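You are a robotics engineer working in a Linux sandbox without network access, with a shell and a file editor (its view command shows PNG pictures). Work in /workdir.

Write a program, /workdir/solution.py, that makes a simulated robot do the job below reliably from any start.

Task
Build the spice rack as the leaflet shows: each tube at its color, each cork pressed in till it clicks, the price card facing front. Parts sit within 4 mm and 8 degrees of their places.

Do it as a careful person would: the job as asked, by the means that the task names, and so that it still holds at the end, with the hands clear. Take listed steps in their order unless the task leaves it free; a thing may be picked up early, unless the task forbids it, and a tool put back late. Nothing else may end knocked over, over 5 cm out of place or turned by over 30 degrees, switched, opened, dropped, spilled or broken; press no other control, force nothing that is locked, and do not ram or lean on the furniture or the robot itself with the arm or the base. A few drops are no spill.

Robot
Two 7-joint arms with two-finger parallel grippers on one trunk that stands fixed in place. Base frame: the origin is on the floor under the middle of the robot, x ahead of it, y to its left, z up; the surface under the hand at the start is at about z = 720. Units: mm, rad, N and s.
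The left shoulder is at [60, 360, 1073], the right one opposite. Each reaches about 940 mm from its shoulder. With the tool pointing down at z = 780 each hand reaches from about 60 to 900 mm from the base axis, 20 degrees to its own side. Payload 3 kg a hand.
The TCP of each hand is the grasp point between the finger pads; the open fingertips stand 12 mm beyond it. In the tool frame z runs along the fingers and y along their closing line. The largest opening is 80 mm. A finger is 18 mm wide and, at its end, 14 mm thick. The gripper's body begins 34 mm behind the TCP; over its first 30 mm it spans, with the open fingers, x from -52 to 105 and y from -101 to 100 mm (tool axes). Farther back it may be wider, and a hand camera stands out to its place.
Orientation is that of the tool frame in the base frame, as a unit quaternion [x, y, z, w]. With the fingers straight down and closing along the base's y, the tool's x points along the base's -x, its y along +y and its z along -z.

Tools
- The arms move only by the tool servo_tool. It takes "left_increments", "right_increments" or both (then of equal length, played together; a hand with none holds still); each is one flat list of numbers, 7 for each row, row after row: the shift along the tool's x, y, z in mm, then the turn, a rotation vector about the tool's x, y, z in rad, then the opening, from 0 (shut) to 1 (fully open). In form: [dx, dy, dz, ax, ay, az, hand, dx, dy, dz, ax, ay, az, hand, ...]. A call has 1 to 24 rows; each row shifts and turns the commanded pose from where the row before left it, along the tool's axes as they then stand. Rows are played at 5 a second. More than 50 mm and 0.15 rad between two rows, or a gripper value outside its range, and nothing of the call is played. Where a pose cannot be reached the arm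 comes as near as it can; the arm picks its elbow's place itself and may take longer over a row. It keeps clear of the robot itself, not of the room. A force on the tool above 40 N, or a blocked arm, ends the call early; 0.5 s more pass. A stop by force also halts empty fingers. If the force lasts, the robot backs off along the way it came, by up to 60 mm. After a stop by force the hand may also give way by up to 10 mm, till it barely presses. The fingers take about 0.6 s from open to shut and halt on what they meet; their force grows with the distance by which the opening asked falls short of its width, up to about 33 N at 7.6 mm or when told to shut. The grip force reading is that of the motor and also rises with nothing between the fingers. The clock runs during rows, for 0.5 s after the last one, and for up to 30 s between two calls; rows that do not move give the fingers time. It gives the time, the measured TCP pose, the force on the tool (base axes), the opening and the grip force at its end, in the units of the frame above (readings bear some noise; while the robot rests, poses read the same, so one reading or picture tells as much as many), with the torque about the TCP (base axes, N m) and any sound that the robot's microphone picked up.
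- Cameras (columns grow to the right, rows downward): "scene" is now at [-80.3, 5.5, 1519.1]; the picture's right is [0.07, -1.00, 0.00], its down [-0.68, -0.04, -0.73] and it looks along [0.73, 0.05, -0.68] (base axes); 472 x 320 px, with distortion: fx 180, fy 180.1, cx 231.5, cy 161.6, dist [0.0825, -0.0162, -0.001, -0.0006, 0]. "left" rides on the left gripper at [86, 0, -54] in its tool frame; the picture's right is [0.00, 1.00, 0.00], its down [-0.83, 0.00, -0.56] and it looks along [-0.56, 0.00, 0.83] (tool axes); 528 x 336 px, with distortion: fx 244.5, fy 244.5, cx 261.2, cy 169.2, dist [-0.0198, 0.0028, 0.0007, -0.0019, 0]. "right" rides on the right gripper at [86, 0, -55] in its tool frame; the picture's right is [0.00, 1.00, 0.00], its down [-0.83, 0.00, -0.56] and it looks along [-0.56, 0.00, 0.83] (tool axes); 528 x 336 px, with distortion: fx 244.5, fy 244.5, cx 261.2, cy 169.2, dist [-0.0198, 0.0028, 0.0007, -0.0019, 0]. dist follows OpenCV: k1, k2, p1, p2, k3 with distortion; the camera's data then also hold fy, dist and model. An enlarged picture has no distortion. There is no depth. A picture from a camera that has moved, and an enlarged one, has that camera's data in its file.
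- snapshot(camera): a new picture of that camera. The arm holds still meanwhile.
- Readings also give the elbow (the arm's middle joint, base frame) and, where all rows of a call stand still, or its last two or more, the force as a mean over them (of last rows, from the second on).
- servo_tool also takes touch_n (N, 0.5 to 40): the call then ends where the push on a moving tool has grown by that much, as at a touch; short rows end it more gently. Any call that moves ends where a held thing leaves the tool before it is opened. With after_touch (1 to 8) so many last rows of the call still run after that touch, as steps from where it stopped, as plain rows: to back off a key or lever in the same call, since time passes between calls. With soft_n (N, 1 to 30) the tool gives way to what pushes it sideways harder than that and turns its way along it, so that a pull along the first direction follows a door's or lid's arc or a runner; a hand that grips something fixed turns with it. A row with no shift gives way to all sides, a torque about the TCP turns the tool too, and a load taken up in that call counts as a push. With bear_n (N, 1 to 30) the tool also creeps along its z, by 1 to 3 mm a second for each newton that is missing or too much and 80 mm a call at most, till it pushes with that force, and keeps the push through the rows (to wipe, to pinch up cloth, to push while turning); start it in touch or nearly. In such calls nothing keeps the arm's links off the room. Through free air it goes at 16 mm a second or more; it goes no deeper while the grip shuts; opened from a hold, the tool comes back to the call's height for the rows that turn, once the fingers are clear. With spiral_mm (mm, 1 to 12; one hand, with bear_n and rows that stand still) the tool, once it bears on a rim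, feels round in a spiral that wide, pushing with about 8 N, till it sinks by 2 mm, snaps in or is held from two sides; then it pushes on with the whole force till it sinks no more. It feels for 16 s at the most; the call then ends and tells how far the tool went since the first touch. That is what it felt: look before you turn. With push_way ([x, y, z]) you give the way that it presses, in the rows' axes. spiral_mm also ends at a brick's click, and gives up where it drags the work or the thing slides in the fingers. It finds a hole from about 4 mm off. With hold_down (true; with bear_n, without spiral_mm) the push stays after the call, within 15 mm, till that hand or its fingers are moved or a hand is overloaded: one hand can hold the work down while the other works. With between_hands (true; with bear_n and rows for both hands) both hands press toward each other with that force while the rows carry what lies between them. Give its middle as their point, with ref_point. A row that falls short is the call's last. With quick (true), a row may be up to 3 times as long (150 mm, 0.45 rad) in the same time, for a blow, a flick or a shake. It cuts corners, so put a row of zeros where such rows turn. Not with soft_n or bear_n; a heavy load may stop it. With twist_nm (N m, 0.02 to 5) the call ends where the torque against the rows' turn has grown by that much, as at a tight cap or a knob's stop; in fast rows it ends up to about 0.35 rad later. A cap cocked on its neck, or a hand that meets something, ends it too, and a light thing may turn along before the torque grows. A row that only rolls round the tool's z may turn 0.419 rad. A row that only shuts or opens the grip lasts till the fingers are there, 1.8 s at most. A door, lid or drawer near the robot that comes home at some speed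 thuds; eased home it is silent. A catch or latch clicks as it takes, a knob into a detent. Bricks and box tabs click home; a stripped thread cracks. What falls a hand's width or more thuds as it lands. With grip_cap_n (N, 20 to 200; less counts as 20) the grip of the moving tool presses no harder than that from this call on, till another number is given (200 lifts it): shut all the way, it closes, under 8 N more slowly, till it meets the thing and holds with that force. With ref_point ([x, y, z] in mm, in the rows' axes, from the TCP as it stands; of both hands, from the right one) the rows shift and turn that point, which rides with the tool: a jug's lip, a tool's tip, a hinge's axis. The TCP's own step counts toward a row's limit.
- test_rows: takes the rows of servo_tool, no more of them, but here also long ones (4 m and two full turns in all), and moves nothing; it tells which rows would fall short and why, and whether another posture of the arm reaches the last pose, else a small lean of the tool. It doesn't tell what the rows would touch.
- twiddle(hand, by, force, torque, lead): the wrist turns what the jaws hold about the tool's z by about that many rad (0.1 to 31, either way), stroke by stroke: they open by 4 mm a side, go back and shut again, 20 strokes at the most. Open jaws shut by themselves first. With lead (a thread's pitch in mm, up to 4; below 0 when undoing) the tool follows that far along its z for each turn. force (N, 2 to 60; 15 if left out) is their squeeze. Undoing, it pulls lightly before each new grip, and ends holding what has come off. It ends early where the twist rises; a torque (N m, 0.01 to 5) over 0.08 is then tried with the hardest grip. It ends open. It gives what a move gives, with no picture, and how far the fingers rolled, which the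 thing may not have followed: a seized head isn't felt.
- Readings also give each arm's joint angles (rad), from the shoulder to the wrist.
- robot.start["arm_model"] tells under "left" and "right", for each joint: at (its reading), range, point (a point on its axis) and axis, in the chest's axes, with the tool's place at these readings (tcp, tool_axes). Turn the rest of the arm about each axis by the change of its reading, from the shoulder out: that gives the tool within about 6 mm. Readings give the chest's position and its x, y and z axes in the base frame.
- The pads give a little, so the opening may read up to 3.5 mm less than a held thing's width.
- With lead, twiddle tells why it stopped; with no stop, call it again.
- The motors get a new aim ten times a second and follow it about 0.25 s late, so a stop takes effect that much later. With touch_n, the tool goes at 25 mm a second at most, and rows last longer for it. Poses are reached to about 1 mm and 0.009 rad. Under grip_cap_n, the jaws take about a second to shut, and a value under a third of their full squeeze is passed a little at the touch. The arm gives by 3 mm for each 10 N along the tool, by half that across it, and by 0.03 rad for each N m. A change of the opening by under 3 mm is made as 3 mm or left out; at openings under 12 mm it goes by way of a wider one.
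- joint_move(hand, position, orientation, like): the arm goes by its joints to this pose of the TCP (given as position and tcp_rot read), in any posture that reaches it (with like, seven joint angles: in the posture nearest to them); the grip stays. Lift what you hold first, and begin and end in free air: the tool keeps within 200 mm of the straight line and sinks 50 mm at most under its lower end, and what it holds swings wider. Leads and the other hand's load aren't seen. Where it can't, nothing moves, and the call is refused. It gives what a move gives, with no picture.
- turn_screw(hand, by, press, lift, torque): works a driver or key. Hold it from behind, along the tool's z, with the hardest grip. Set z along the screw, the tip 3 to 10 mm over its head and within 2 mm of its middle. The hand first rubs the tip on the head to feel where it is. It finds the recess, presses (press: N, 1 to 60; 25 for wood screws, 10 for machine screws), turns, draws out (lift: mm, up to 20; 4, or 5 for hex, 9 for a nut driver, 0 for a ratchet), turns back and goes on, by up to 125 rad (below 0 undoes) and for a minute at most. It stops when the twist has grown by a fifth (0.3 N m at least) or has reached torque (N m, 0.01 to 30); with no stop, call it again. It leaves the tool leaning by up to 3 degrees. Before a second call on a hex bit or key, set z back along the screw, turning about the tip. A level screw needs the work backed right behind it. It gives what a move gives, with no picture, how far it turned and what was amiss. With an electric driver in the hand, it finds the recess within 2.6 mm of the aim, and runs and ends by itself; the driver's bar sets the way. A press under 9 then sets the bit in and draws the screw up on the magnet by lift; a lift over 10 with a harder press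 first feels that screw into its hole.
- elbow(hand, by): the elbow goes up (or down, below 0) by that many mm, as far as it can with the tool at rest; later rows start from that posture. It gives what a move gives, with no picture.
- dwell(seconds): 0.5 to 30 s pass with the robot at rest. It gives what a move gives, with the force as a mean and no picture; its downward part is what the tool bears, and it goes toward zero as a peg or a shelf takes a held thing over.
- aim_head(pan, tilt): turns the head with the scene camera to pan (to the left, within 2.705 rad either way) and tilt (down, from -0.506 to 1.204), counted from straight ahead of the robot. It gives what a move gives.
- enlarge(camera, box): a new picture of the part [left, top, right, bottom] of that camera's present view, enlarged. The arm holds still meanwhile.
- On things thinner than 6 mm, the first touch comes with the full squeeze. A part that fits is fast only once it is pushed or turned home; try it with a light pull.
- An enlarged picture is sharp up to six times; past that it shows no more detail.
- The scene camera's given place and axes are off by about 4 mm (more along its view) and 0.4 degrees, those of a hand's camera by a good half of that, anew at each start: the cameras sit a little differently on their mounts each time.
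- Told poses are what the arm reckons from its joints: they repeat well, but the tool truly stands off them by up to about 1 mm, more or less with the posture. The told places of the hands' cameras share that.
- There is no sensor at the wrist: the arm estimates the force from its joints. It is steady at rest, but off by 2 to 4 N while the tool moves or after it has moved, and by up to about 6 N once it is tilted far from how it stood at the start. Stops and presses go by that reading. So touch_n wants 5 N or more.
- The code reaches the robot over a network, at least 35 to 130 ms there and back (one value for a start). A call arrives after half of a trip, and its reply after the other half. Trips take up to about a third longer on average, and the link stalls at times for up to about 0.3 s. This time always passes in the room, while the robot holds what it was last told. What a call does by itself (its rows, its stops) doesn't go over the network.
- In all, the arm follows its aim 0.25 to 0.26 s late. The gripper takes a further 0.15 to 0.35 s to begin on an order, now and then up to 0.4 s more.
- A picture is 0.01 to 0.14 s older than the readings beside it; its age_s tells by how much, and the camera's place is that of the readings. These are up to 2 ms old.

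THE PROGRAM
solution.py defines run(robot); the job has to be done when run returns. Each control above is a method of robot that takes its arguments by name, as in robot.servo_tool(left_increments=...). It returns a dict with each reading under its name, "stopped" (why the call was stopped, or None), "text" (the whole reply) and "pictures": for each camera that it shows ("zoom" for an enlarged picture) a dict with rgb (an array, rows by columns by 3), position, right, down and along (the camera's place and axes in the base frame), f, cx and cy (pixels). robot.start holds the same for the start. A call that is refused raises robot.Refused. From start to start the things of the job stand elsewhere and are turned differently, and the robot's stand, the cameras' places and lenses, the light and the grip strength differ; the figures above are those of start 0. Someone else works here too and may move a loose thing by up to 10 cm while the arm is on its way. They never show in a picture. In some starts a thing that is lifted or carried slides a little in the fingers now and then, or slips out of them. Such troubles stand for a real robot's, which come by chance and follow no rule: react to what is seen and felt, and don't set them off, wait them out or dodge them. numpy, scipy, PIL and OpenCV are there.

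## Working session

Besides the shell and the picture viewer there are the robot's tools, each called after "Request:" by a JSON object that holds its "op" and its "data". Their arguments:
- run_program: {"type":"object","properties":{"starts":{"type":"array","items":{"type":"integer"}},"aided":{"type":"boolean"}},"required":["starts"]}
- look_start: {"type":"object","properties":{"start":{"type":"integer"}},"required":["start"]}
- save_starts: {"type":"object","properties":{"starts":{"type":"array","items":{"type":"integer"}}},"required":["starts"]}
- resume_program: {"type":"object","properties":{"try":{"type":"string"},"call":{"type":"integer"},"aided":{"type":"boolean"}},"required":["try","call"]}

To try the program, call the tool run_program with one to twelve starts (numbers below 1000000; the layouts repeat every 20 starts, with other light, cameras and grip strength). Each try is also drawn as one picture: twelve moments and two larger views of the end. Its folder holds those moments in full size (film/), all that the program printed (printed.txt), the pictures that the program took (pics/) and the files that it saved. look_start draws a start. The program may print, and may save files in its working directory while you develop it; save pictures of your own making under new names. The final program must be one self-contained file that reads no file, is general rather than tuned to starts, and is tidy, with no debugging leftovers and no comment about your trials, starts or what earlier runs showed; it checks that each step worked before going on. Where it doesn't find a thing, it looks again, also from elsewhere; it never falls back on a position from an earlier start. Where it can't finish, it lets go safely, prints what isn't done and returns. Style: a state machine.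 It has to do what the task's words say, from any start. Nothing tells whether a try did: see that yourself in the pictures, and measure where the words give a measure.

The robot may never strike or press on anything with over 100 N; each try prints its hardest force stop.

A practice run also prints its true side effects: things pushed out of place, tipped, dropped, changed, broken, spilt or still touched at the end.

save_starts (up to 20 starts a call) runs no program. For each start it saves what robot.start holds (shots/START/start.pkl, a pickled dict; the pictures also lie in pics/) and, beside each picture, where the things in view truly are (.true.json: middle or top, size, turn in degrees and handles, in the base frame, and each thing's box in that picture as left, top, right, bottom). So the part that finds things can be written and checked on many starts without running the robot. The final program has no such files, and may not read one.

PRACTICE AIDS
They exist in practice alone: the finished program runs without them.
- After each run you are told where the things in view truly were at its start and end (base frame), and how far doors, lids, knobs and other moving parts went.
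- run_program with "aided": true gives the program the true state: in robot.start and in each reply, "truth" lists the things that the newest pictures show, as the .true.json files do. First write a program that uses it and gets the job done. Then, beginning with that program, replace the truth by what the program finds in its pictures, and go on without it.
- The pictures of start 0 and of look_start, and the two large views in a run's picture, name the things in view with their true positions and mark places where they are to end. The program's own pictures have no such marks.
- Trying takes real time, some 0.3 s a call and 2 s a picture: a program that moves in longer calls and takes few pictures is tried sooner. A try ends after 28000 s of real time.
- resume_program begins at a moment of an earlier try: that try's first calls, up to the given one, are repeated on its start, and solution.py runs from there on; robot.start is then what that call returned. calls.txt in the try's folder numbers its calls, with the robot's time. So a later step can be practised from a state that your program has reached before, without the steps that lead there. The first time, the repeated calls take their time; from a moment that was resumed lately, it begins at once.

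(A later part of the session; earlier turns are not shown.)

```bash
cd /workdir; cat src/b_vis.py; cat src/harness.py; cat src/x_scen.py; cat src/build.sh
```

```text
# ---------------------------------------------------------------- seeing

SEEN, PLAINLY_SEEN = 0.3, 0.45    # the least scores of an outline that is really there


@dataclass
class Camera:
    """What has been learnt of one hand's camera: its pose on the hand and the board's colour in it."""
    mount: np.ndarray
    board: np.ndarray = None


class View:
    """One undistorted picture, with the pose of the hand that took it and the things that may hide a part."""
    DIRECTIONS = 8

    def __init__(self, picture, camera, hand, blockers=()):
        self.camera, self.hand, self.blockers = camera, hand, list(blockers)
        self.focal, self.centre = picture["f"], np.array([picture["cx"], picture["cy"]], float)
        rgb = np.asarray(picture["rgb"], np.float32)[..., :3]
        self.size = np.array(rgb.shape[1::-1])
        self.tone = 100 * np.log(cv2.GaussianBlur(rgb, (0, 0), 0.8) + 20)
        red, green, blue = cv2.split(np.log(cv2.GaussianBlur(rgb, (0, 0), 1.0) + 6))
        self.colours = np.dstack([red - green, blue - green, (red + green + blue) / 3])
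        self.cache = {}

    @property
    def pose(self):
        return self.hand @ self.camera.mount

    def project(self, points):
        local = place(inv(self.pose), points)
        return self.centre + self.focal * local[..., :2] / np.maximum(local[..., 2:], 1.0)

    def pixel_size(self, point):
        return max(place(inv(self.pose), point)[2], 30.0) / self.focal

    def on_plane(self, pixels, height):
        rays = np.column_stack([(pixels - self.centre) / self.focal, np.ones(len(pixels))]) @ self.pose[:3, :3].T
        return spot(self.pose) + rays * (height - spot(self.pose)[2]) / np.minimum(rays[:, 2:], -0.05)

    def sees(self, points, others=()):
        pixels = self.project(points)
        seen = ((pixels > 3) & (pixels < self.size - 4)).all(axis=1)
        for shape, pose in [*self.blockers, *others]:
            back = inv(pose)
            seen[seen] = ~shape.hides(place(back, points[seen]), place(back, spot(self.pose)))
        return seen

    def sample(self, image, pixels, *layer):
        column, row = np.moveaxis(np.clip(np.rint(pixels), 0, self.size - 1).astype(np.intp), -1, 0)
        return image[(row, column, *layer)]

    def board_pixels(self):
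        red, blue = self.colours[..., 0], self.colours[..., 1]
        return (red < -0.17) & (blue > -0.38) & (blue < 0.05) & (self.colours[..., 2] > 3.5)

    def colour_at(self, points):
        return np.median(self.sample(self.colours, self.project(points)), axis=0) - self.camera.board

    def likeness(self, colour):
        """Per pixel, 0 to 1: how like the colour it is, pale or vivid; with no colour, how unlike the board."""
        if colour not in self.cache:
            hue = np.array(colour or (0, 0))[:2]
            tint = (hue - WHITE[:2]) * bool(colour)
            offset = self.colours[..., :2] - self.camera.board[:2] - hue
            vivid = np.clip(offset @ tint / (tint @ tint + 1e-6), -0.25, 0.25)
            distance = norm(offset - vivid[..., None] * tint, axis=2)
            like = 1 / (1 + (distance / max(0.15, 0.25 * norm(tint))) ** 4)
            self.cache[colour] = (like if colour else 1 - like).astype(np.float32)
        return self.cache[colour]

    def edge_maps(self, tolerance):
        """Per pixel and direction, 0 to 255: the strength of an edge within so many pixels."""
        tolerance = int(np.clip(round(tolerance), 0, 10))
        if tolerance not in self.cache:
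            blur = 0.5 + 0.2 * tolerance
            tone = cv2.GaussianBlur(self.tone, (0, 0), blur)
            dx, dy = (cv2.Sobel(tone, cv2.CV_32F, *order) * (1 + blur) / 12 for order in ((1, 0), (0, 1)))
            angles = np.arange(self.DIRECTIONS) * np.pi / self.DIRECTIONS
            slopes = np.dstack([norm(dx * np.cos(a) + dy * np.sin(a), axis=2) for a in angles])
            excess = np.maximum(slopes - 2 * np.roll(slopes, self.DIRECTIONS // 2, axis=2) - 1, 0)
            strength = np.rint(255 * excess / (excess + 5)).astype(np.uint8)
            disc = cv2.getStructuringElement(cv2.MORPH_ELLIPSE, (2 * tolerance + 1,) * 2)
            self.cache[tolerance] = cv2.GaussianBlur(cv2.dilate(strength, disc), (0, 0), blur)
        return self.cache[tolerance]

    def outline(self, shape, pose, floor=-np.inf, others=()):
        rows = shape.outline(place(inv(pose), spot(self.pose)))
        points = place(pose, rows[:, :3])
        return rows[self.sees(points, others) & (points[:, 2] > floor)]

    def trace(self, outline, pose):
        """The outline in the picture: its pixels, their normals, and which way is out (1, -1 or 0)."""
        pixels = self.project(place(pose, outline[:, :3]))
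        along = unit(self.project(place(pose, outline[:, :3] + 0.1 * outline[:, 3:6])) - pixels)
        normals = along[:, ::-1] * (1, -1)
        outward = self.project(place(pose, outline[:, :3] + outline[:, 6:])) - pixels
        return pixels, normals, np.sign(np.round((outward * normals).sum(axis=1), 6))

    def agreement(self, outline, colour, pose, shifts, tolerance):
        """For each shift of the pose, the outline's summed support by edges and colour."""
        _, normals, outward = self.trace(outline, pose)
        pixels = self.project(place(pose, outline[:, :3]) + shifts[:, None])
        scale = self.pixel_size(spot(pose))
        layer = np.rint(np.arctan2(normals[:, 1], normals[:, 0]) * self.DIRECTIONS / np.pi).astype(int)
        edges = self.sample(self.edge_maps(tolerance / scale), pixels, layer % self.DIRECTIONS)
        rim = outward != 0
        across = (normals * outward[:, None])[rim] * max((tolerance + 0.8) / scale, 2)
        like = self.likeness(colour)
        contrast = self.sample(like, pixels[:, rim] - across) - self.sample(like, pixels[:, rim] + across)
        return edges.sum(axis=1) / 255 + 0.5 * contrast.sum(axis=1)

    def edges(self, outline, pose, reach):
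        """Outline points with an edge within reach, and for each the plane from the lens through it."""
        pixels, normals, _ = self.trace(outline, pose)
        span = max(reach / self.pixel_size(spot(pose)), 1.5)
        offsets = np.arange(-np.ceil(span) - 1.5, np.ceil(span) + 1.6, 0.5)
        probes = pixels[:, None] + offsets[:, None] * normals[:, None]
        along = normals[:, None, ::-1] * (1, -1)
        profile = np.stack([np.mean([map_coordinates(self.tone[..., channel], (probes + k * along).T[::-1],
                                                     order=1, mode="nearest").T for k in (-1.5, 0, 1.5)], axis=0)
                            for channel in range(3)], axis=-1)
        slope, offsets = norm(profile[:, 2:] - profile[:, :-2], axis=2), offsets[1:-1]
        before, here, after = slope[:, :-2], slope[:, 1:-1], slope[:, 2:]
        peaks = here * (here >= before) * (here > after) / (1 + (offsets[1:-1] / span) ** 2)
        best = np.arange(len(pixels)), peaks.argmax(axis=1)
        bend = np.minimum(before[best] - 2 * here[best] + after[best], -1e-6)
        offset = offsets[1:-1][best[1]] + 0.25 * np.clip((before[best] - after[best]) / bend, -2, 2)
        found = peaks[best] > 2.5
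        pixels = pixels + offset[:, None] * normals
        planes = np.column_stack([normals, -((pixels - self.centre) * normals).sum(axis=1) / self.focal])
        return outline[found, :3], unit(planes[found])

    def misfit(self, pose, points, planes, scale=0.3):
        """The distances of the points from their planes, those beyond the scale counted lightly."""
        scale = max(scale, 0.5 * self.pixel_size(spot(pose)))
        distance = (place(inv(self.pose) @ pose, points) * planes).sum(axis=1) / scale
        return 0.4 * np.sign(distance) * np.sqrt(np.log1p(distance ** 2))


@dataclass
class Fit:
    pose: np.ndarray
    score: float


class Matcher:
    """Fits a shape of one colour to some views; the floor and the other shapes may hide some of it."""

    def __init__(self, shape, colour, views, floor=-np.inf, others=()):
        self.shape, self.colour, self.views = shape, colour, views
        self.floor, self.others = floor, others

    def outlines(self, pose):
        pairs = [(view, view.outline(self.shape, pose, self.floor, self.others)) for view in self.views]
        return [(view, outline) for view, outline in pairs if len(outline) > 8]

    def scores(self, outlines, pose, shifts, tolerance):
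        total = sum(view.agreement(outline, self.colour, pose, shifts, tolerance) for view, outline in outlines)
        return total / (20 + sum(len(outline) for _, outline in outlines)) * np.ones(len(shifts))

    def score(self, pose):
        return self.scores(self.outlines(pose), pose, np.zeros((1, 3)), 0.4)[0]

    def share(self, pose):
        """How much of what the views show of the shape's core has its colour."""
        core = place(pose, self.shape.core)
        likeness = np.concatenate([view.sample(view.likeness(self.colour), view.project(core[view.sees(core, self.others)]))
                                   for view in self.views])
        return likeness.mean() if len(likeness) else 0.0

    def confirms(self, fit):
        return fit.score > SEEN and self.share(fit.pose) > 0.2

    def guesses(self, pose, basis, spans, count, grid=2.0):
        """The best few poses of a grid that spans so far along and about the basis' axes."""
        lever = self.shape.radius + norm(spot(pose) - spot(basis))
        steps = [grid] * 3 + [np.degrees(1.3 * grid / lever)] * 3
        ranges = [step * np.arange(-(span // step), span // step + 1) for span, step in zip(spans, steps)]
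        shifts = np.array(list(itertools.product(*ranges[:3]))) @ basis[:3, :3].T
        outlines = [(view, rows[::1 + len(rows) // 160]) for view, rows in self.outlines(pose)]
        poses = [moved(pose, (0, 0, 0, *spin), basis) for spin in itertools.product(*ranges[3:])]
        scores = np.array([self.scores(outlines, turned, shifts, grid / 2) for turned in poses])
        corners = np.array([self.shape.low, self.shape.high])
        best = []
        for index in np.argsort(-scores, axis=None)[:300]:
            guess = frame(shifts[index % len(shifts)]) @ poses[index // len(shifts)]
            if all(abs(place(guess, corners) - place(other, corners)).max() > 1.6 * grid for other in best):
                best.append(guess)
            if len(best) == count:
                break
        return best

    def refine(self, start, basis, slack):
        """Draws the outline onto the edges; slack is how far it may well move along and about each axis."""
        pose, step, slack = start, np.zeros(6), np.array(slack, float)
        for reach in (2.0, 1.2, 0.8):
            seen = [(view, view.edges(outline, pose, reach)) for view, outline in self.outlines(pose)]

            def errors(values):
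                trial = moved(start, values * slack, basis)
                return np.concatenate([view.misfit(trial, *edges) for view, edges in seen] + [values])

            step = least_squares(errors, step, method="lm", xtol=1e-3, ftol=1e-3).x
            pose = moved(start, step * slack, basis)
        return Fit(pose, self.score(pose))

    def fit(self, pose, spans, slack, basis=None, count=3, grid=2.0):
        basis = frame(spot(pose)) if basis is None else basis
        fits = [self.refine(guess, basis, slack) for guess in self.guesses(pose, basis, spans, count, grid)]
        return max(fits, key=lambda fit: fit.score)

    def seeds(self, points, rests, count):
        """The likeliest poses among the shape's rests set at these points, by colour and top edges."""
        middle = np.mean(place(rests[0], self.shape.core), axis=0)
        looks = [(view, view.sees(points + middle, self.others)) for view in self.views]
        witnesses = sum(seen.astype(float) for _, seen in looks) + 0.05
        found = []
        for rest in rests:
            core, share = place(rest, self.shape.core), np.zeros(len(points))
            for view, seen in looks:
                share[seen] += view.sample(view.likeness(self.colour), view.project(points[seen, None] + core)).mean(axis=1)
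            likely, merit = share > 0.6 * witnesses, np.zeros(len(points))
            top = self.shape.outline(place(inv(rest), 2000 * Z))
            for view, seen in looks:
                if (likely & seen).any():
                    origin = points[likely & seen].mean(axis=0)
                    merit[likely & seen] += view.agreement(top, self.colour, frame(origin) @ rest,
                                                           points[likely & seen] - origin, 2.5) / len(top)
            found += [(merit[i] / (witnesses[i] + 0.2), frame(points[i]) @ rest) for i in np.flatnonzero(likely)]
        seeds = []
        for _, seed in sorted(found, key=lambda pair: -pair[0]):
            if len(seeds) < count and all(norm(spot(seed) - spot(other)) > 11 for other in seeds):
                seeds.append(seed)
        return seeds


def centre_camera(camera, views):
    """Shifts the camera on its hand to where its views show the open fingers in their true place."""
    shifts = []
    for view in map(copy, views):
        view.blockers = []
        fit = Matcher(FINGERTIPS, None, [view]).fit(view.hand, (7, 7, 7, 0, 0, 0), (5, 5, 5, 0, 0, 0), grid=1)
        shifts.append(spot(inv(fit.pose) @ view.hand))
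    camera.mount = frame(np.median(shifts, axis=0)) @ camera.mount


def calibrate(cameras, views, base):
    """Turns the cameras about their fingertips till their views agree on the base; gives its pose."""
    fits = [(view, Matcher(BASE, WOOD, [view]).fit(base, (10, 10, 0, 0, 0, 1), (5, 5, 3, 0.5, 0.5, 1), count=1))
            for view in views]
    sightings = [(view, view.edges(view.outline(BASE, fit.pose), fit.pose, 0.8)) for view, fit in fits if fit.score > SEEN]
    mounts = [camera.mount for camera in cameras]

    def apply(values):
        for camera, mount, error in zip(cameras, mounts, values[6:].reshape(-1, 3)):
            camera.mount = turn(0.25 * error) @ mount
        return moved(base, values[:6] * (10, 10, 10, 0.05, 0.05, 2), frame(spot(base)))

    def errors(values):
        pose = apply(values)
        return np.concatenate([view.misfit(pose, *edges, 0.8) for view, edges in sightings] + [values])

    return apply(least_squares(errors, np.zeros(6 + 3 * len(cameras)), method="lm").x)


def name_colours(colours, names):
    """Gives each of the colours a different one of the spices' names."""
    colours, known = np.reshape(colours, (-1, 3)), np.array([SPICES[name] for name in names])
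    differences = colours[:, None] - known
    if len(colours) > 4:
        differences[..., 2] -= np.median(colours[:, 2]) - np.median(known[:, 2])
    _, order = linear_sum_assignment(norm(differences * (1, 1, 0.5), axis=2))
    return [names[index] for index in order]




# ======== practice harness (not part of the final program)
import pickle as _pk, time as _tm, traceback as _tb
np.set_printoptions(precision=1, suppress=True, linewidth=220)
_LOG = open("log.txt", "w"); _PICS = []; _G = {}
def _log(*a):
    print(*a, file=_LOG, flush=True)
def _truth(reply):
    t = reply.get("truth")
    if t is not None: _G["truth"] = t if not isinstance(t, dict) else t["things"]
def _near(name, p):
    name = {"end": "rack end"}.get(name, name)
    c = [t for t in _G.get("truth", []) if name in t["name"]]
    if not c: return None
    t = min(c, key=lambda t: norm(np.array(t["centre"]) - p))
    return t
def _tr(name, p):
    t = _near(name, p)
    return "" if t is None else f"true {t['centre']} yaw {t['yaw']} tilt {t['tilt']} err {p - np.array(t['centre'])}"
class _Spy:
    def __init__(s, r): s.r = r; s.start = r.start; s.Refused = r.Refused; s.n = 0
    def __getattr__(s, name):
        def call(**k):
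            rep = getattr(s.r, name)(**k); s.n += 1; _truth(rep)
            if name == "joint_move": _log(f"    #{s.n} UNWIND {k['hand']} {rep[k['hand'] + '_joint angles']} {rep['stopped']}")
            if name == "servo_tool":
                side = "left" if "left_increments" in k else "right"
                _G.setdefault("J", []).append((s.n, side, rep[side + "_joint angles"], rep[side + "_position"], rep[side + "_elbow"]))
                extra = [l[:200] for l in rep["text"].split("\n") if not l.startswith(("left", "right", "stops so far", "chest", "head", "clock", "truth"))]
                opts = {a: b for a, b in k.items() if "increments" not in a and a != "push_way"}
                if extra or opts:
                    _log(f"    #{s.n} t{rep['clock']:.0f} {side[0]} {opts} {rep[side + '_position']} F{rep[side + '_ft_force']} gap {rep[side + '_finger_gap']} {extra}")
            return rep
        return call
_look = Builder.look
def _look2(self, arm, *a, **k):
    pic = {}
    orig = self.link.picture
    def grab(*b):
        p = orig(*b); pic.update(p); return p
    self.link.picture = grab
    v = _look(self, arm, *a, **k); self.link.picture = orig
    v.index = len(_PICS)
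    pic["jpg"] = cv2.imencode(".png", np.asarray(pic.pop("rgb"))[..., ::-1])[1]
    pic.update(side=arm.side, trim=arm.trim, hands=[(e.gap, e.pose) for e in self.arms], truth=_G.get("truth"), state=_G.get("state"))
    _PICS.append(pic)
    return v
Builder.look = _look2
_FITS = []
_fit = Matcher.fit
def _fit2(self, pose, spans, slack, basis=None, **k):
    t = _tm.time(); f = _fit(self, pose, spans, slack, basis, **k)
    shape = [n for n in ("BASE", "RAIL", "END", "TUBE", "CORK", "CARD", "FINGERTIPS") if globals()[n] is self.shape][0]
    names = {id(globals()[n]): n for n in ("BASE", "RAIL", "END", "TUBE", "CORK", "CARD")}
    job = _G["b"].job
    name = job.part.name if job else "none"
    _FITS.append(dict(state=_G.get("state"), shape=shape, name=name, colour=self.colour, views=[v.index for v in self.views], floor=self.floor, others=[(names[id(s)], p) for s, p in self.others],
                      pose=pose, spans=spans, slack=slack, basis=basis, k=k, out=f.pose, score=f.score, truth=_near(name, spot(f.pose))))
    d = inv(pose if basis is None else basis) @ f.pose @ inv(pose) @ (pose if basis is None else basis)
    _log(f"  fit{len(_FITS) - 1} {shape} v{[v.index for v in self.views]} s={f.score:.2f}/{self.share(f.pose):.2f} at {spot(f.pose)} d {spot(d)} {rotation_vector(d)} {_tr(name, spot(f.pose))} {_tm.time() - t:.1f}s")
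    return f
Matcher.fit = _fit2
def _wrap(name):
    f = getattr(Builder, name)
    def g(self):
        _G["state"] = name; _G["b"] = self
        j = self.job
        if name in ("locate",): _log(f"== {j.part.name} {j.arm.side} -> {spot(j.seat)} call {self.link.robot.n} t{self.link.readings['clock']:.0f}")
        try: r = f(self)
        except Trouble as e:
            _log("  TROUBLE", name, e, "call", self.link.robot.n); raise
        if name == "survey":
            _log("base", None if self.base is None else (spot(self.base), np.round(rotation_vector(self.base), 2).tolist()), [np.round(spot(a.camera.mount), 1).tolist() for a in self.arms])
            for p in self.parts: _log("  part", p.name, spot(p.pose), rotation_vector(p.pose))
            _log("  places", [(p.name, round(spot(p.pose)[1])) for p in self.places])
        if name in ("insert", "press"): _log(f"  {name} -> {r.name} short {self.short_of_seat():.1f} clicked {j.arm.clicked} {_tr(j.part.name, spot(j.arm.pose @ j.hold))}")
        if name == "align": _log(f"  hold {spot(j.hold)} pitch {angle_between(-Z, j.hold[:3, 2]):.1f} -> {r.name}")
        if name == "tamp": _log(f"  tamp clicked {j.arm.clicked}")
        if name == "verify": _log(f"  verify {'OK' if j.part.at else 'BAD'}")
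        if name in ("search", "recover", "inspect", "track"): _log(f"  {name} -> {r and r.name} call {self.link.robot.n}")
        return r
    setattr(Builder, name, g)
for _s in State: _wrap(_s.name.lower())
_shift = Builder.find_rack
def _shift2(self, views):
    old = self.base; _shift(self, views)
    _log(f"  RACK moved {norm(spot(old) - spot(self.base)):.1f} to {spot(self.base)} {_tr('base', spot(self.base))}")
Builder.find_rack = _shift2
def run(robot):
    b = Builder(_Spy(robot))
    try: b.run()
    except Exception: print(_tb.format_exc()[-120:]); _log(_tb.format_exc())
    import resource; _log("memory", resource.getrusage(resource.RUSAGE_SELF).ru_maxrss // 1024)
    _log("end", b.link.readings["clock"], "calls", b.link.robot.n)
    _pk.dump(dict(pics=_PICS, fits=_FITS, joints=_G.get('J'), cams={a.side: (a.camera.mount, a.camera.board) for a in b.arms}, base=b.base), open("data.pkl", "wb"))
def _resumed(robot):
    s = _Spy(robot); saved = _pk.load(open("/workdir/shots/1000/start.pkl", "rb"))
    s.start = {**saved, **robot.start, "pictures": {h: robot.snapshot(camera=h)["pictures"][h] for h in ("left", "right")}}
    b = Builder(s)
    for a in b.arms: a.first_joints = saved[a.side + "_joint angles"]
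    return b
import os as _os
def _ticket():
    for i in range(100):
        try: _os.mkdir(f"/tmp/ticket{i}"); return i
        except FileExistsError: pass
_N = _ticket(); _log("ticket", _N)
_choose = Builder.choose
def _choose2(self):
    left = len(self.open_places())
    if (_N, left) in ((1, 16), (4, 5)) and not _G.get("done"):
        _G["done"] = 1; step = (-25, 30, 0, 0, 0, 4) if _N == 1 else (-8, -14, 0, 0, 0, 0)
        new = moved(self.base, step, frame(spot(self.base))); _log("  INJECT rack offset")
        for each in self.places + [p for p in self.parts if p.at in self.places]: each.pose = new @ inv(self.base) @ each.pose
        self.base = new
    return _choose(self)
Builder.choose = _choose2
_press = Builder.press
def _press2(self):
    left = len(self.open_places())
    if _N == 2 and left in (8, 5, 3): _log("  INJECT no press"); return State.RELEASE
    if _N == 3 and left in (8, 4) and self.job.goal.attempts < 3 and not _G.get(left):
        _G[left] = 1; _log("  INJECT lost at mouth"); self.job.arm.grip(34); raise Trouble("lost")
    return _press(self)
Builder.press = _press2
cd /workdir/src; cat a_geo.py b_vis.py c_arm.py d_job.py > final.py; cat final.py harness.py $1 > ../solution.py; python3 -m py_compile ../solution.py && wc -l final.py
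```

```bash
cd /workdir; ls runs | tail -20; cat dev/lg.sh; sh dev/lg.sh 029_start19 | grep -n -B12 -A14 -i "TROUBLE" | cut -c1-260 | head -70
```

```text
024_start21
024_start22
024_start23
024_start24
024_start25
024_start26
024_start27
024_start28
025_start1
025_start2
025_start3
026_start1
027_start1
028_start1
029_start18
029_start19
029_start20
029_start24
029_start25
029_start26
# usage: lg.sh run  -> compact log
sed -e 's/true //; s/yaw //; s/  */ /g; s/\[ /[/g; s/the force on the tool changed by as much[^"]*/TOUCH/; s/stopped in row//; s/(left hand)//; s/(right hand)//; s/touch_n/tn/; s/; the commanded pose is now the measured one//; s/ tool went since the first touch//' $(ls -d /workdir/runs/$1* | head -1)/log.txt | grep -v -e '^ part' -e '^ places' -e 'BASE' | sed "s,.stops so far[^N]*N.\,* *,," | grep -v "^ #.*\[\]$"
```

```bash
cd /workdir; sh dev/lg.sh 029_start18 | grep -n -A75 "INJECT" | cut -c1-230 | head -130
```

```text
168: INJECT rack offset
169-== cork right -> [816.2 39. 836.5] call 404 t687
170- fit108 CORK v[107] s=0.68/1.00 at [746.7 -259.1 743.6] d [0.4 -0.2 0.1] [0. 0. -0.] [747.0, -259.0, 744.0] 90.0 tilt 0 err [-0.3 -0.1 -0.4] 0.4s
171- fit110 CORK v[109, 110] s=0.39/0.81 at [808.8 27.1 873.6] d [1.8 -0. -1.2] [-0. -0. -0.] [809.0, 26.0, 872.0] 136.0 tilt 1 err [-0.2 1.1 1.6] 0.6s
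172- fit111 CORK v[109, 110] s=0.44/0.81 at [809.1 27.4 873.4] d [1.2 0. -1.2] [-0. 3.5 -0. ] [809.0, 26.0, 872.0] 136.0 tilt 1 err [0.1 1.4 1.4] 0.2s
173- fit112 TUBE v[109, 110] s=0.21/0.82 at [820.4 44.2 784.2] d [4.2 5.1 -0.4] [-0. 0. -0.] [809.0, 26.0, 872.0] 136.0 tilt 1 err [11.4 18.2 -87.8] 0.6s
174- hold [-4.7 -0. 13.4] pitch 30.0 -> INSERT
175- #420 t711 r {'tn': 7.0} [815.6, 36.7, 861.9] F[-1.5, -1.6, 2.8] gap 23.0 [" 4 : TOUCH"]
176- insert -> CARRY short 14.5 clicked False [816.0, 38.0, 850.0] 136.0 tilt 0 err [-0.2 1. 1. ]
177- fit114 CORK v[112, 113] s=0.35/0.81 at [807.6 27.2 871.2] d [-0. -0. 0.] [-0. 0. -0.] [808.0, 26.0, 870.0] 136.0 tilt 0 err [-0.4 1.2 1.2] 0.7s
178- fit115 CORK v[112, 113] s=0.37/0.81 at [807.8 27.4 871. ] d [-0.4 0. 0.1] [-0. 2.4 -0. ] [808.0, 26.0, 870.0] 136.0 tilt 0 err [-0.2 1.4 1. ] 0.3s
179- fit116 TUBE v[112, 113] s=0.22/0.73 at [818.4 43.9 783.7] d [2.2 4.8 -0.8] [-0. 0. -0.] [808.0, 26.0, 870.0] 136.0 tilt 0 err [10.4 17.9 -86.3] 0.5s
180- hold [-4.7 -0. 13.4] pitch 30.0 -> INSERT
181- #428 t721 r {'tn': 7.0} [816.2, 37.3, 862.1] F[-1.4, -1.0, 2.3] gap 23.0 [" 5 : TOUCH"]
182- insert -> CARRY short 14.5 clicked False [817.0, 39.0, 850.0] 136.0 tilt 0 err [-0.1 0.8 1.1]
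183- fit118 CORK v[115, 116] s=0.35/0.81 at [806.8 26.7 871.2] d [0.1 0. 0. ] [-0. 0. -0.] [807.0, 25.0, 870.0] 136.0 tilt 0 err [-0.2 1.7 1.2] 0.4s
184- fit119 CORK v[115, 116] s=0.36/0.81 at [807.1 26.9 871.4] d [-0.1 0. -0.1] [-0. 2.3 -0. ] [807.0, 25.0, 870.0] 136.0 tilt 0 err [0.1 1.9 1.4] 0.2s
185- fit120 TUBE v[115, 116] s=0.22/0.72 at [819.5 42.4 784. ] d [3.3 3.3 -0.6] [-0. 0. -0.] [807.0, 25.0, 870.0] 136.0 tilt 0 err [12.5 17.4 -86. ] 0.5s
186- hold [-4.6 -0. 13.4] pitch 30.0 -> INSERT
187- #438 t733 r {'tn': 7.0} [814.0, 36.2, 852.0] F[0.4, -0.3, 3.5] gap 23.0 [" 7 : TOUCH"]
188- insert -> PRESS short 1.6 clicked False [816.0, 38.0, 837.0] 136.0 tilt 0 err [-0.5 0.5 1.1]
189- #439 t736 r {'tn': 22} [814.7, 36.4, 848.9] F[-1.4, 0.0, 2.8] gap 23.2 [" 11 : TOUCH"]
190- #440 t739 r {'tn': 30} [815.3, 36.2, 848.5] F[0.0, -0.9, 5.6] gap 23.2 [" 14 : TOUCH"]
191- press -> RELEASE short -1.9 clicked False [817.0, 37.0, 837.0] 135.0 tilt 0 err [-0. 1.4 -2.4]
192- #445 t751 r {'tn': 22} [815.8, 38.4, 863.2] F[-1.0, -1.9, 4.4] gap 0.0 [" 20 : TOUCH"]
193- #446 t754 r {'tn': 30} [819.2, 38.4, 863.4] F[-0.9, -2.3, 6.6] gap 0.0 [" 13 : TOUCH"]
194- tamp clicked False
195- fit121 CORK v[117, 118] s=0.17/0.53 at [813.8 41.7 841.1] d [-2.4 2.6 -0.5] [-0. 0. -0.] [824.0, 122.0, 837.0] 74.0 tilt 0 err [-10.2 -80.3 4.1] 0.4s
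196- verify BAD
197-== cork right -> [816.2 39. 836.5] call 450 t758
198- fit122 CORK v[119] s=0.67/1.00 at [812.1 -258.8 743.6] d [0.6 0.8 0.1] [0. 0. -0.] [747.0, -311.0, 744.0] 90.0 tilt 0 err [65.1 52.2 -0.4] 0.2s
199- fit124 CORK v[121, 122] s=0.38/0.82 at [807.3 26.8 870.5] d [0.1 -0. 0.3] [-0. -0. -0.] [824.0, 122.0, 837.0] 74.0 tilt 0 err [-16.7 -95.2 33.5] 0.4s
200- fit125 CORK v[121, 122] s=0.38/0.82 at [807.5 27.1 870.5] d [-0. 0. 0.2] [-0. 1.7 -0. ] [824.0, 122.0, 837.0] 74.0 tilt 0 err [-16.5 -94.9 33.5] 0.2s
201- fit126 TUBE v[121, 122] s=0.21/0.75 at [819.2 43.7 783.8] d [3. 4.6 -0.8] [-0. 0. -0.] [824.0, 122.0, 837.0] 74.0 tilt 0 err [-4.8 -78.3 -53.2] 0.5s
202- hold [-5.3 -0. 14.1] pitch 30.0 -> INSERT
203- #468 t784 r {'tn': 7.0} [815.1, 37.4, 853.2] F[-0.9, 0.5, 3.6] gap 23.0 [" 7 : TOUCH"]
204- insert -> PRESS short 1.8 clicked False [824.0, 122.0, 837.0] 74.0 tilt 0 err [-7.5 -82.6 1.3]
205- #469 t787 r {'tn': 22} [815.2, 36.9, 849.4] F[-0.7, -0.9, 3.5] gap 23.0 [" 12 : TOUCH"]
206- #470 t791 r {'tn': 30} [816.5, 37.4, 848.8] F[0.8, -0.7, 5.8] gap 23.2 [" 13 : TOUCH"]
207- press -> RELEASE short -2.6 clicked False [824.0, 122.0, 837.0] 74.0 tilt 0 err [-5.9 -82.6 -3.1]
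208- #476 t805 r {'tn': 30} [818.9, 37.3, 844.9] F[-1.8, -0.7, 7.0] gap 0.0 [" 13 : TOUCH"]
209- tamp clicked False
210- fit127 CORK v[123, 124] s=0.24/0.52 at [813.1 41.3 841.1] d [-3.1 2.3 -0.4] [-0. 0. -0.] [825.0, 121.0, 837.0] 73.0 tilt 0 err [-11.9 -79.7 4.1] 0.7s
211- verify BAD
212-== cork right -> [816.2 39. 836.5] call 481 t809
213- fit128 CORK v[125] s=0.68/1.00 at [746.8 -311.3 743.5] d [0.7 -0.1 0. ] [0. 0. 0.] [747.0, -311.0, 744.0] 90.0 tilt 0 err [-0.2 -0.3 -0.5] 0.3s
214- fit130 CORK v[127, 128] s=0.37/0.69 at [807.7 27.9 872.9] d [2.1 -0. -1. ] [-0. 0. -0.] [808.0, 27.0, 872.0] 126.0 tilt 1 err [-0.3 0.9 0.9] 0.6s
215- fit131 CORK v[127, 128] s=0.38/0.69 at [807.9 28.3 872.9] d [2. 0. -1.] [-0. 2. -0.] [808.0, 27.0, 872.0] 126.0 tilt 1 err [-0.1 1.3 0.9] 0.2s
216- fit132 TUBE v[127, 128] s=0.24/0.71 at [818.4 43.5 783.8] d [2.2 4.5 -0.7] [-0. 0. -0.] [808.0, 27.0, 872.0] 126.0 tilt 1 err [10.4 16.5 -88.2] 0.5s
217- hold [-3.9 -0. 13. ] pitch 30.0 -> INSERT
218- #499 t837 r {'tn': 7.0} [814.3, 35.7, 854.8] F[0.3, 0.0, 4.5] gap 23.2 [" 7 : TOUCH"]
219- insert -> PRESS short 5.1 clicked False [816.0, 37.0, 841.0] 126.0 tilt 1 err [0.1 1.3 0.6]
220- #500 t840 r {'tn': 22} [815.7, 35.5, 850.3] F[0.1, -0.8, 4.6] gap 23.2 [" 13 : TOUCH"]
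221- #501 t844 r {'tn': 30} [818.0, 35.8, 848.2] F[-0.3, -0.5, 6.5] gap 23.2 [" 15 : TOUCH"]
222- press -> RELEASE short -1.5 clicked False [820.0, 37.0, 838.0] 133.0 tilt 1 err [0.2 1.4 -2.9]
223- #506 t855 r {'tn': 22} [816.6, 38.7, 863.4] F[0.2, -0.9, 5.4] gap 0.0 [" 20 : TOUCH"]
224- #507 t859 r {'tn': 30} [818.5, 38.3, 863.2] F[-0.2, -2.4, 5.5] gap 0.0 [" 14 : TOUCH"]
225- tamp clicked False
226- fit133 CORK v[129, 130] s=0.40/0.77 at [815. 38.4 838. ] d [-1.2 -0.6 -3.5] [-0. 0. -0.] [815.0, 37.0, 837.0] 133.0 tilt 1 err [0. 1.4 1. ] 0.5s
227- verify OK
228-== cork right -> [816.1 5. 836.5] call 511 t862
229- fit134 CORK v[131] s=0.67/1.00 at [811.9 -311.1 743.6] d [0.5 0.7 0.1] [0. 0. 0.] [815.0, 37.0, 837.0] 133.0 tilt 1 err [-3.1 -348.1 -93.4] 0.4s
230- fit136 CORK v[133, 134] s=0.32/0.68 at [807.3 -6.4 873.7] d [2.3 -0. -1.9] [-0. -0. -0.] [815.0, 37.0, 837.0] 133.0 tilt 1 err [-7.7 -43.4 36.7] 0.5s
231- fit137 CORK v[133, 134] s=0.39/0.81 at [807.5 -6.4 872.7] d [0.5 0.1 -1.5] [-0. 5.6 -0. ] [815.0, 37.0, 837.0] 133.0 tilt 1 err [-7.5 -43.4 35.7] 0.2s
232- fit138 TUBE v[133, 134] s=0.09/0.05 at [819.9 1.2 784.5] d [3.8 -3.9 -0. ] [-0. 0. -0.] [815.0, 37.0, 837.0] 133.0 tilt 1 err [4.9 -35.8 -52.5] 0.5s
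233- hold [-4.3 -0. 11.6] pitch 30.0 -> INSERT
234- #526 t887 r {'tn': 7.0} [815.2, 2.8, 851.3] F[-1.4, -1.2, 2.2] gap 23.2 [" 6 : TOUCH"]
235- insert -> PRESS short 2.6 clicked False [815.0, 37.0, 837.0] 133.0 tilt 1 err [1.4 -32.5 2.1]
236- #527 t890 r {'tn': 22} [816.0, 2.8, 849.2] F[0.3, -1.4, 4.1] gap 23.0 [" 11 : TOUCH"]
237- #528 t893 r {'tn': 30} [818.9, 3.9, 848.8] F[-0.9, -1.2, 6.2] gap 23.0 [" 13 : TOUCH"]
238- press -> RELEASE short 0.1 clicked False [816.0, 38.0, 837.0] 134.0 tilt 1 err [4.5 -32.3 -0.4]
239- #533 t904 r {'tn': 22} [816.3, 4.2, 863.0] F[-0.6, -1.8, 5.8] gap 0.0 [" 19 : TOUCH"]
240- #534 t908 r {'tn': 30} [819.1, 4.2, 863.2] F[-1.9, -2.1, 6.4] gap 0.0 [" 13 : TOUCH"]
241- tamp clicked False
242- fit139 CORK v[135, 136] s=0.36/1.00 at [817. 3. 835.5] d [0.9 -2.1 -6.1] [-0. 0. -0.] [816.0, 37.0, 837.0] 137.0 tilt 1 err [1. -34. -1.5] 0.8s
243- verify OK
```

```bash
cd /workdir; sh dev/lg.sh 029_start19 | grep -n -B8 -A6 -i "force stop\|above 40\|exceed\|force on the tool" | cut -c1-260 | head -50; grep -n -i "force" runs/029_start19*/printed.txt | head; grep -n "short -" runs/029_start{19,24,26}*/log.txt | grep -v press | cut -c1-200 | head -40
```

```text
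114- press -> RELEASE short -0.5 clicked True [825.0, 190.0, 837.0] 64.0 tilt 1 err [0.1 -0.4 0.2]
115- verify OK
116-== cork right -> [747.5 -155.2 744.5] call 288 t468
117- fit85 CORK v[85] s=0.69/1.00 at [811.9 -155.2 744.3] d [-0.1 0.2 0. ] [0. 0. 0.] [747.0, -207.0, 744.0] 90.0 tilt 0 err [64.9 51.8 0.3] 0.2s
118- fit86 CORK v[86, 87] s=0.65/1.00 at [747.4 -155. 777.6] d [-1.5 -0. 1.5] [0. 0. 0.] [747.0, -207.0, 744.0] 90.0 tilt 0 err [0.4 52. 33.6] 0.4s
119- fit87 CORK v[86, 87] s=0.66/1.00 at [747.2 -155.1 777.7] d [-1.3 -0. 1.5] [0. -1.5 0. ] [747.0, -207.0, 744.0] 90.0 tilt 0 err [0.2 51.9 33.7] 0.2s
120- hold [-8.4 -0. 15.1] pitch 30.0 -> INSERT
121- insert -> RELEASE short -2.4 clicked False [747.0, -207.0, 744.0] 90.0 tilt 0 err [0.7 51.8 -1.9]
122: #304 t497 r {} [747.0, -155.6, 756.9] F[-0.8, 0.6, 2.2] gap 34.0 [' 1 : the force on the tool passed its limit at 40 N (the readings are from after the stop)']
123- fit88 CORK v[88, 89] s=0.65/1.00 at [747.6 -155.3 742.1] d [0.1 -0.1 -7.4] [0. 0. 0.] [747.0, -207.0, 744.0] 90.0 tilt 0 err [0.6 51.7 -1.9] 0.4s
124- verify OK
125-== cork left -> [824.4 154.5 837.6] call 307 t499
126- fit89 CORK v[90] s=0.68/1.00 at [747.7 -154.6 742.3] d [-0.2 0.8 0.3] [0. 0. 0.] [747.0, -207.0, 744.0] 90.0 tilt 0 err [0.7 52.4 -1.7] 0.2s
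127- fit91 CORK v[92, 93] s=0.60/1.00 at [816.8 166.4 876. ] d [2.1 0.1 -2.3] [0. -0. 0.] [823.0, 190.0, 837.0] 64.0 tilt 0 err [-6.2 -23.6 39. ] 0.4s
128- fit92 CORK v[92, 93] s=0.61/0.85 at [816.8 166.3 876.3] d [3.3 0.1 -2. ] [0. -3.9 0. ] [823.0, 190.0, 837.0] 64.0 tilt 0 err [-6.2 -23.7 39.3] 0.2s
runs/029_start19/log.txt:95:  insert -> RELEASE short -1.3 clicked False true [824.0, 189.0, 785.0] yaw -148.0 tilt 0 err [-0.1  0.7 -0.6]
runs/029_start19/log.txt:108:  insert -> RELEASE short -1.2 clicked False true [823.0, 155.0, 785.0] yaw -144.0 tilt 0 err [ 0.6  0.3 -0.5]
runs/029_start19/log.txt:121:  insert -> RELEASE short -1.0 clicked False true [823.0, 121.0, 785.0] yaw -140.0 tilt 0 err [ 0.7  0.7 -0.4]
runs/029_start19/log.txt:134:  insert -> RELEASE short -1.1 clicked False true [823.0, 87.0, 785.0] yaw -152.0 tilt 0 err [ 0.7  0.9 -0.5]
runs/029_start19/log.txt:211:  insert -> RELEASE short -2.4 clicked False true [747.0, -207.0, 744.0] yaw 90.0 tilt 0 err [ 0.7 51.8 -1.9]
runs/029_start24/log.txt:82:  insert -> RELEASE short -0.4 clicked False true [825.0, 71.0, 801.0] yaw -90.0 tilt 0 err [-0.4 -1.4 -0.3]
runs/029_start24/log.txt:95:  insert -> RELEASE short -1.3 clicked False true [824.0, 190.0, 785.0] yaw -147.0 tilt 0 err [-0.7 -0.8 -1.2]
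runs/029_start24/log.txt:108:  insert -> RELEASE short -1.4 clicked False true [825.0, 155.0, 785.0] yaw -144.0 tilt 0 err [-0.6 -0.8 -1.2]
runs/029_start24/log.txt:121:  insert -> RELEASE short -1.8 clicked False true [823.0, 122.0, 785.0] yaw -137.0 tilt 0 err [ 0.  -0.8 -1.6]
runs/029_start24/log.txt:134:  insert -> RELEASE short -0.9 clicked False true [824.0, 87.0, 785.0] yaw -152.0 tilt 0 err [-0.1 -0.8 -0.8]
runs/029_start24/log.txt:147:  insert -> RELEASE short -1.6 clicked False true [824.0, 54.0, 785.0] yaw -139.0 tilt 0 err [-0.6 -0.7 -1.5]
runs/029_start24/log.txt:160:  insert -> RELEASE short -1.8 clicked False true [824.0, 20.0, 785.0] yaw -144.0 tilt 0 err [-0.9 -0.8 -1.7]
runs/029_start24/log.txt:173:  insert -> RELEASE short -0.6 clicked False true [825.0, -16.0, 785.0] yaw -148.0 tilt 0 err [-0.6 -0.8 -0.5]
runs/029_start24/log.txt:186:  insert -> RELEASE short -0.9 clicked False true [824.0, -48.0, 785.0] yaw -151.0 tilt 0 err [-0.9 -0.9 -0.8]
runs/029_start24/log.txt:237:  insert -> RELEASE short -1.2 clicked False true [746.0, -155.0, 744.0] yaw 107.0 tilt 0 err [ 0.5  0.2 -0.4]
runs/029_start26/log.txt:82:  insert -> RELEASE short -0.2 clicked False true [824.0, 71.0, 801.0] yaw -90.0 tilt 0 err [ 0.1  0.1 -1.1]
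runs/029_start26/log.txt:95:  insert -> RELEASE short -1.2 clicked False true [824.0, 190.0, 785.0] yaw -147.0 tilt 0 err [-0.6 -0.5 -2.1]
runs/029_start26/log.txt:108:  insert -> RELEASE short -1.2 clicked False true [824.0, 156.0, 785.0] yaw -144.0 tilt 0 err [-0.5  0.  -2.1]
runs/029_start26/log.txt:135:  insert -> RELEASE short -1.1 clicked False true [824.0, 122.0, 785.0] yaw -137.0 tilt 0 err [-0.8  0.1 -2. ]
runs/029_start26/log.txt:161:  insert -> RELEASE short -0.3 clicked False true [824.0, 54.0, 785.0] yaw -139.0 tilt 0 err [-0.4 -0.2 -1.2]
runs/029_start26/log.txt:174:  insert -> RELEASE short -0.3 clicked False true [824.0, 20.0, 785.0] yaw -144.0 tilt 0 err [ 0.  -0.2 -1.2]
runs/029_start26/log.txt:187:  insert -> RELEASE short -0.3 clicked False true [825.0, -15.0, 785.0] yaw -148.0 tilt 1 err [-0.7 -0.1 -1.1]
runs/029_start26/log.txt:200:  insert -> RELEASE short -0.4 clicked False true [823.0, -48.0, 785.0] yaw -151.0 tilt 0 err [-0.  -0.2 -1.3]
```

```bash
cd /workdir; sh dev/lg.sh 029_start25 | grep -n -B14 -A60 "TROUBLE" | cut -c1-220 | head -120
```

```text
142-== cork left -> [823. 155.6 836.9] call 362 t585
143- fit101 CORK v[106] s=0.73/1.00 at [748. -155.8 744.3] d [1.2 -0.7 0. ] [0. 0. -0.] [747.0, -207.0, 744.0] 90.0 tilt 0 err [1. 51.2 0.3] 0.5s
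144- fit103 CORK v[108, 109] s=0.61/0.99 at [814.6 167.3 871.3] d [-0.2 0. 0.2] [-0. -0. -0.] [822.0, 190.0, 837.0] 65.0 tilt 0 err [-7.4 -22.7 34.3] 0.8s
145- fit104 CORK v[108, 109] s=0.61/0.99 at [814.6 167.3 871.3] d [-0.1 0.1 0.2] [-0. -0.2 -0. ] [822.0, 190.0, 837.0] 65.0 tilt 0 err [-7.4 -22.7 34.3] 0.3s
146- fit105 TUBE v[108, 109] s=0.47/0.89 at [823.1 154.5 784.5] d [0.1 -1.1 -0.5] [0. 0. -0.] [822.0, 190.0, 837.0] 65.0 tilt 0 err [1.1 -35.5 -52.5] 0.7s
147- hold [-7.3 0. 12.8] pitch 36.0 -> INSERT
148- #380 t619 l {'tn': 7.0} [822.8, 156.3, 853.1] F[0.5, 0.4, 0.4] gap 23.1 [" 7 : TOUCH"]
149- insert -> PRESS short 1.5 clicked False [822.0, 190.0, 837.0] 65.0 tilt 0 err [1.7 -35.1 1.5]
150- #381 t622 l {'tn': 22} [823.2, 156.2, 849.0] F[0.9, 0.3, 2.8] gap 23.1 ['heard: snap', " 12 : TOUCH"]
151- press -> RELEASE short -2.6 clicked True [822.0, 190.0, 837.0] 65.0 tilt 0 err [2.2 -35.2 -2.6]
152- verify OK
153-== cork right -> [748. -155.8 744.3] call 383 t625
154- fit106 CORK v[110] s=0.69/1.00 at [811.5 -205.4 743. ] d [-0. 0.2 0.2] [0. 0. 0.] [747.0, -207.0, 744.0] 90.0 tilt 0 err [64.5 1.6 -1. ] 0.3s
155- #394 t648 r {} [745.9, -156.1, 805.5] F[0.0, 0.5, 0.0] gap 0.0 [' 4 : the held thing left the tool']
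156: TROUBLE carry  4 : the held thing left the tool call 394
157- recover -> CHOOSE call 396
158-== cork right -> [748. -155.8 744.3] call 396 t652
159- fit107 CORK v[111] s=0.71/1.00 at [746.3 -205.7 743. ] d [0.2 0. 0.2] [0. 0. -0.] [747.0, -207.0, 744.0] 90.0 tilt 0 err [-0.7 1.3 -1. ] 0.8s
160- fit108 CORK v[112, 113] s=0.54/0.98 at [749.2 -155.5 781.6] d [1.8 -0.1 -1.2] [-0. 0. -0.] [749.0, -156.0, 781.0] 73.0 tilt 1 err [0.2 0.5 0.6] 0.9s
161- fit109 CORK v[112, 113] s=0.54/0.98 at [749.1 -155.5 781.5] d [1.9 -0. -1. ] [0. -1. 0.] [749.0, -156.0, 781.0] 73.0 tilt 1 err [0.1 0.5 0.5] 0.3s
162- hold [-5.4 -0.1 12.9] pitch 30.0 -> INSERT
163: TROUBLE insert the right hand does not reach [746. -156. 773.] call 410
164- recover -> CARRY call 410
165- fit110 CORK v[114, 115] s=0.54/0.99 at [747.9 -155.9 783.2] d [1.7 -0. -3.3] [-0. 0. -0.] [748.0, -157.0, 783.0] 75.0 tilt 1 err [-0.1 1.1 0.2] 0.6s
166- fit111 CORK v[114, 115] s=0.55/0.99 at [747.9 -155.9 783.2] d [1.6 0. -3.3] [-0. 0.5 -0. ] [748.0, -157.0, 783.0] 75.0 tilt 1 err [-0.1 1.1 0.2] 0.3s
167- hold [-3.7 -0.1 9.7] pitch 30.0 -> INSERT
168: TROUBLE insert the right hand does not reach [746. -156. 770.] call 417
169- recover -> CARRY call 417
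170- fit112 CORK v[116, 117] s=0.50/1.00 at [748.1 -155.5 784. ] d [2.6 -0. -4.1] [-0. 0. -0.] [748.0, -157.0, 784.0] 79.0 tilt 0 err [0.1 1.5 0. ] 1.0s
171- fit113 CORK v[116, 117] s=0.51/1.00 at [748.2 -155.5 784. ] d [2.5 -0. -4.2] [-0. 1.1 -0. ] [748.0, -157.0, 784.0] 79.0 tilt 0 err [0.2 1.5 0. ] 0.2s
172- hold [-1.1 -0.1 5.5] pitch 30.0 -> INSERT
173: TROUBLE insert the right hand does not reach [746. -157. 765.] call 424
174- recover -> CARRY call 424
175- fit114 CORK v[118, 119] s=0.57/0.99 at [747.5 -156. 779.7] d [-0.1 0. -0.2] [-0. 0. -0.] [747.0, -157.0, 779.0] 79.0 tilt 2 err [0.5 1. 0.7] 0.8s
176- fit115 CORK v[118, 119] s=0.56/0.99 at [747.5 -155.9 779.8] d [0.1 0. -0.3] [-0. -0.4 -0. ] [747.0, -157.0, 779.0] 79.0 tilt 2 err [0.5 1.1 0.8] 0.2s
177- hold [-1.2 -0.1 5.4] pitch 30.0 -> CARRY
178- fit116 CORK v[120, 121] s=0.62/1.00 at [746.2 -205.4 778.3] d [0. 0.1 -0.1] [-0. -0. -0.] [746.0, -207.0, 778.0] 93.0 tilt 2 err [0.2 1.6 0.3] 1.2s
179- fit117 CORK v[120, 121] s=0.59/0.99 at [746.4 -205.5 778.4] d [0. 0.2 -0.2] [0. 2.5 0. ] [746.0, -207.0, 778.0] 93.0 tilt 2 err [0.4 1.5 0.4] 0.2s
180- hold [-1.2 -0. 5.2] pitch 30.0 -> INSERT
181- #438 t700 r {'tn': 7.0} [744.8, -205.7, 756.8] F[0.7, 0.8, -0.1] gap 23.1 [" 5 : TOUCH"]
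182- #439 t708 r {'spiral_mm': 4, 'bear_n': 8} [745.5, -204.6, 756.7] F[-0.5, -0.3, 1.5] gap 23.1 ['the right: [0.6, 1.4, 0.0]', ' 2 : it sank and bears again, or is held from two sides']
183- insert -> CARRY short 14.7 clicked False [747.0, -205.0, 757.0] 93.0 tilt 2 err [0.5 1.5 0.7]
184- fit118 CORK v[122, 123] s=0.61/0.99 at [746.7 -205.2 777.8] d [-0. 0. 0.1] [-0. -0. -0.] [746.0, -206.0, 778.0] 94.0 tilt 2 err [0.7 0.8 -0.2] 0.6s
185- fit119 CORK v[122, 123] s=0.60/0.99 at [746.5 -205.2 777.9] d [0.1 0. -0.1] [-0. -2.2 -0. ] [746.0, -206.0, 778.0] 94.0 tilt 2 err [0.5 0.8 -0.1] 0.2s
186- hold [-1.2 0. 5.3] pitch 30.0 -> INSERT
187- #446 t715 r {'tn': 7.0} [744.6, -205.6, 756.6] F[-0.1, 0.8, -0.2] gap 23.1 [" 5 : TOUCH"]
188- #447 t722 r {'spiral_mm': 4, 'bear_n': 8} [746.1, -207.7, 756.9] F[0.3, 2.8, 1.2] gap 23.1 ['the right: [1.1, -1.9, 0.3]', ' 2 : it sank and bears again, or is held from two sides']
189- insert -> CARRY short 15.3 clicked False [747.0, -209.0, 758.0] 94.0 tilt 1 err [0.4 1.7 0.2]
190- fit120 CORK v[124, 125] s=0.61/0.81 at [746.6 -206.1 778. ] d [0.1 0. -0.1] [-0. -0. -0.] [746.0, -207.0, 778.0] 94.0 tilt 1 err [0.6 0.9 -0. ] 0.7s
191- fit121 CORK v[124, 125] s=0.62/0.81 at [746.6 -206. 777.9] d [0.1 0. -0.1] [-0. -0.1 -0. ] [746.0, -207.0, 778.0] 94.0 tilt 1 err [0.6 1. -0.1] 0.2s
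192- hold [-1.1 0.1 5.2] pitch 30.0 -> INSERT
193- #454 t729 r {'tn': 7.0} [745.2, -207.0, 756.9] F[-0.8, 1.8, 0.4] gap 23.1 [" 5 : TOUCH"]
194- #455 t737 r {'spiral_mm': 4, 'bear_n': 8} [744.4, -204.5, 756.8] F[0.9, 0.4, 1.3] gap 23.1 ['the right: [-1.1, 2.4, 0.1]', ' 2 : it sank and bears again, or is held from two sides']
195- insert -> CARRY short 14.8 clicked False [746.0, -205.0, 758.0] 94.0 tilt 1 err [-0.2 0.8 -0.2]
196- fit122 CORK v[126, 127] s=0.59/0.81 at [745.7 -206. 778. ] d [0. 0. 0.] [-0. -0. -0.] [746.0, -207.0, 778.0] 94.0 tilt 1 err [-0.3 1. 0. ] 0.4s
197- fit123 CORK v[126, 127] s=0.60/0.81 at [745.7 -206. 778.1] d [0. 0. 0.] [-0. -0.1 -0. ] [746.0, -207.0, 778.0] 94.0 tilt 1 err [-0.3 1. 0.1] 0.2s
198- hold [-1.1 0.1 5.3] pitch 30.0 -> FINISH
199- #462 t747 r {'tn': 7.0} [744.7, -205.8, 756.6] F[-0.2, -0.2, 0.7] gap 23.1 [" 20 : TOUCH"]
200-memory 331
201-end 757.1 calls 466
```

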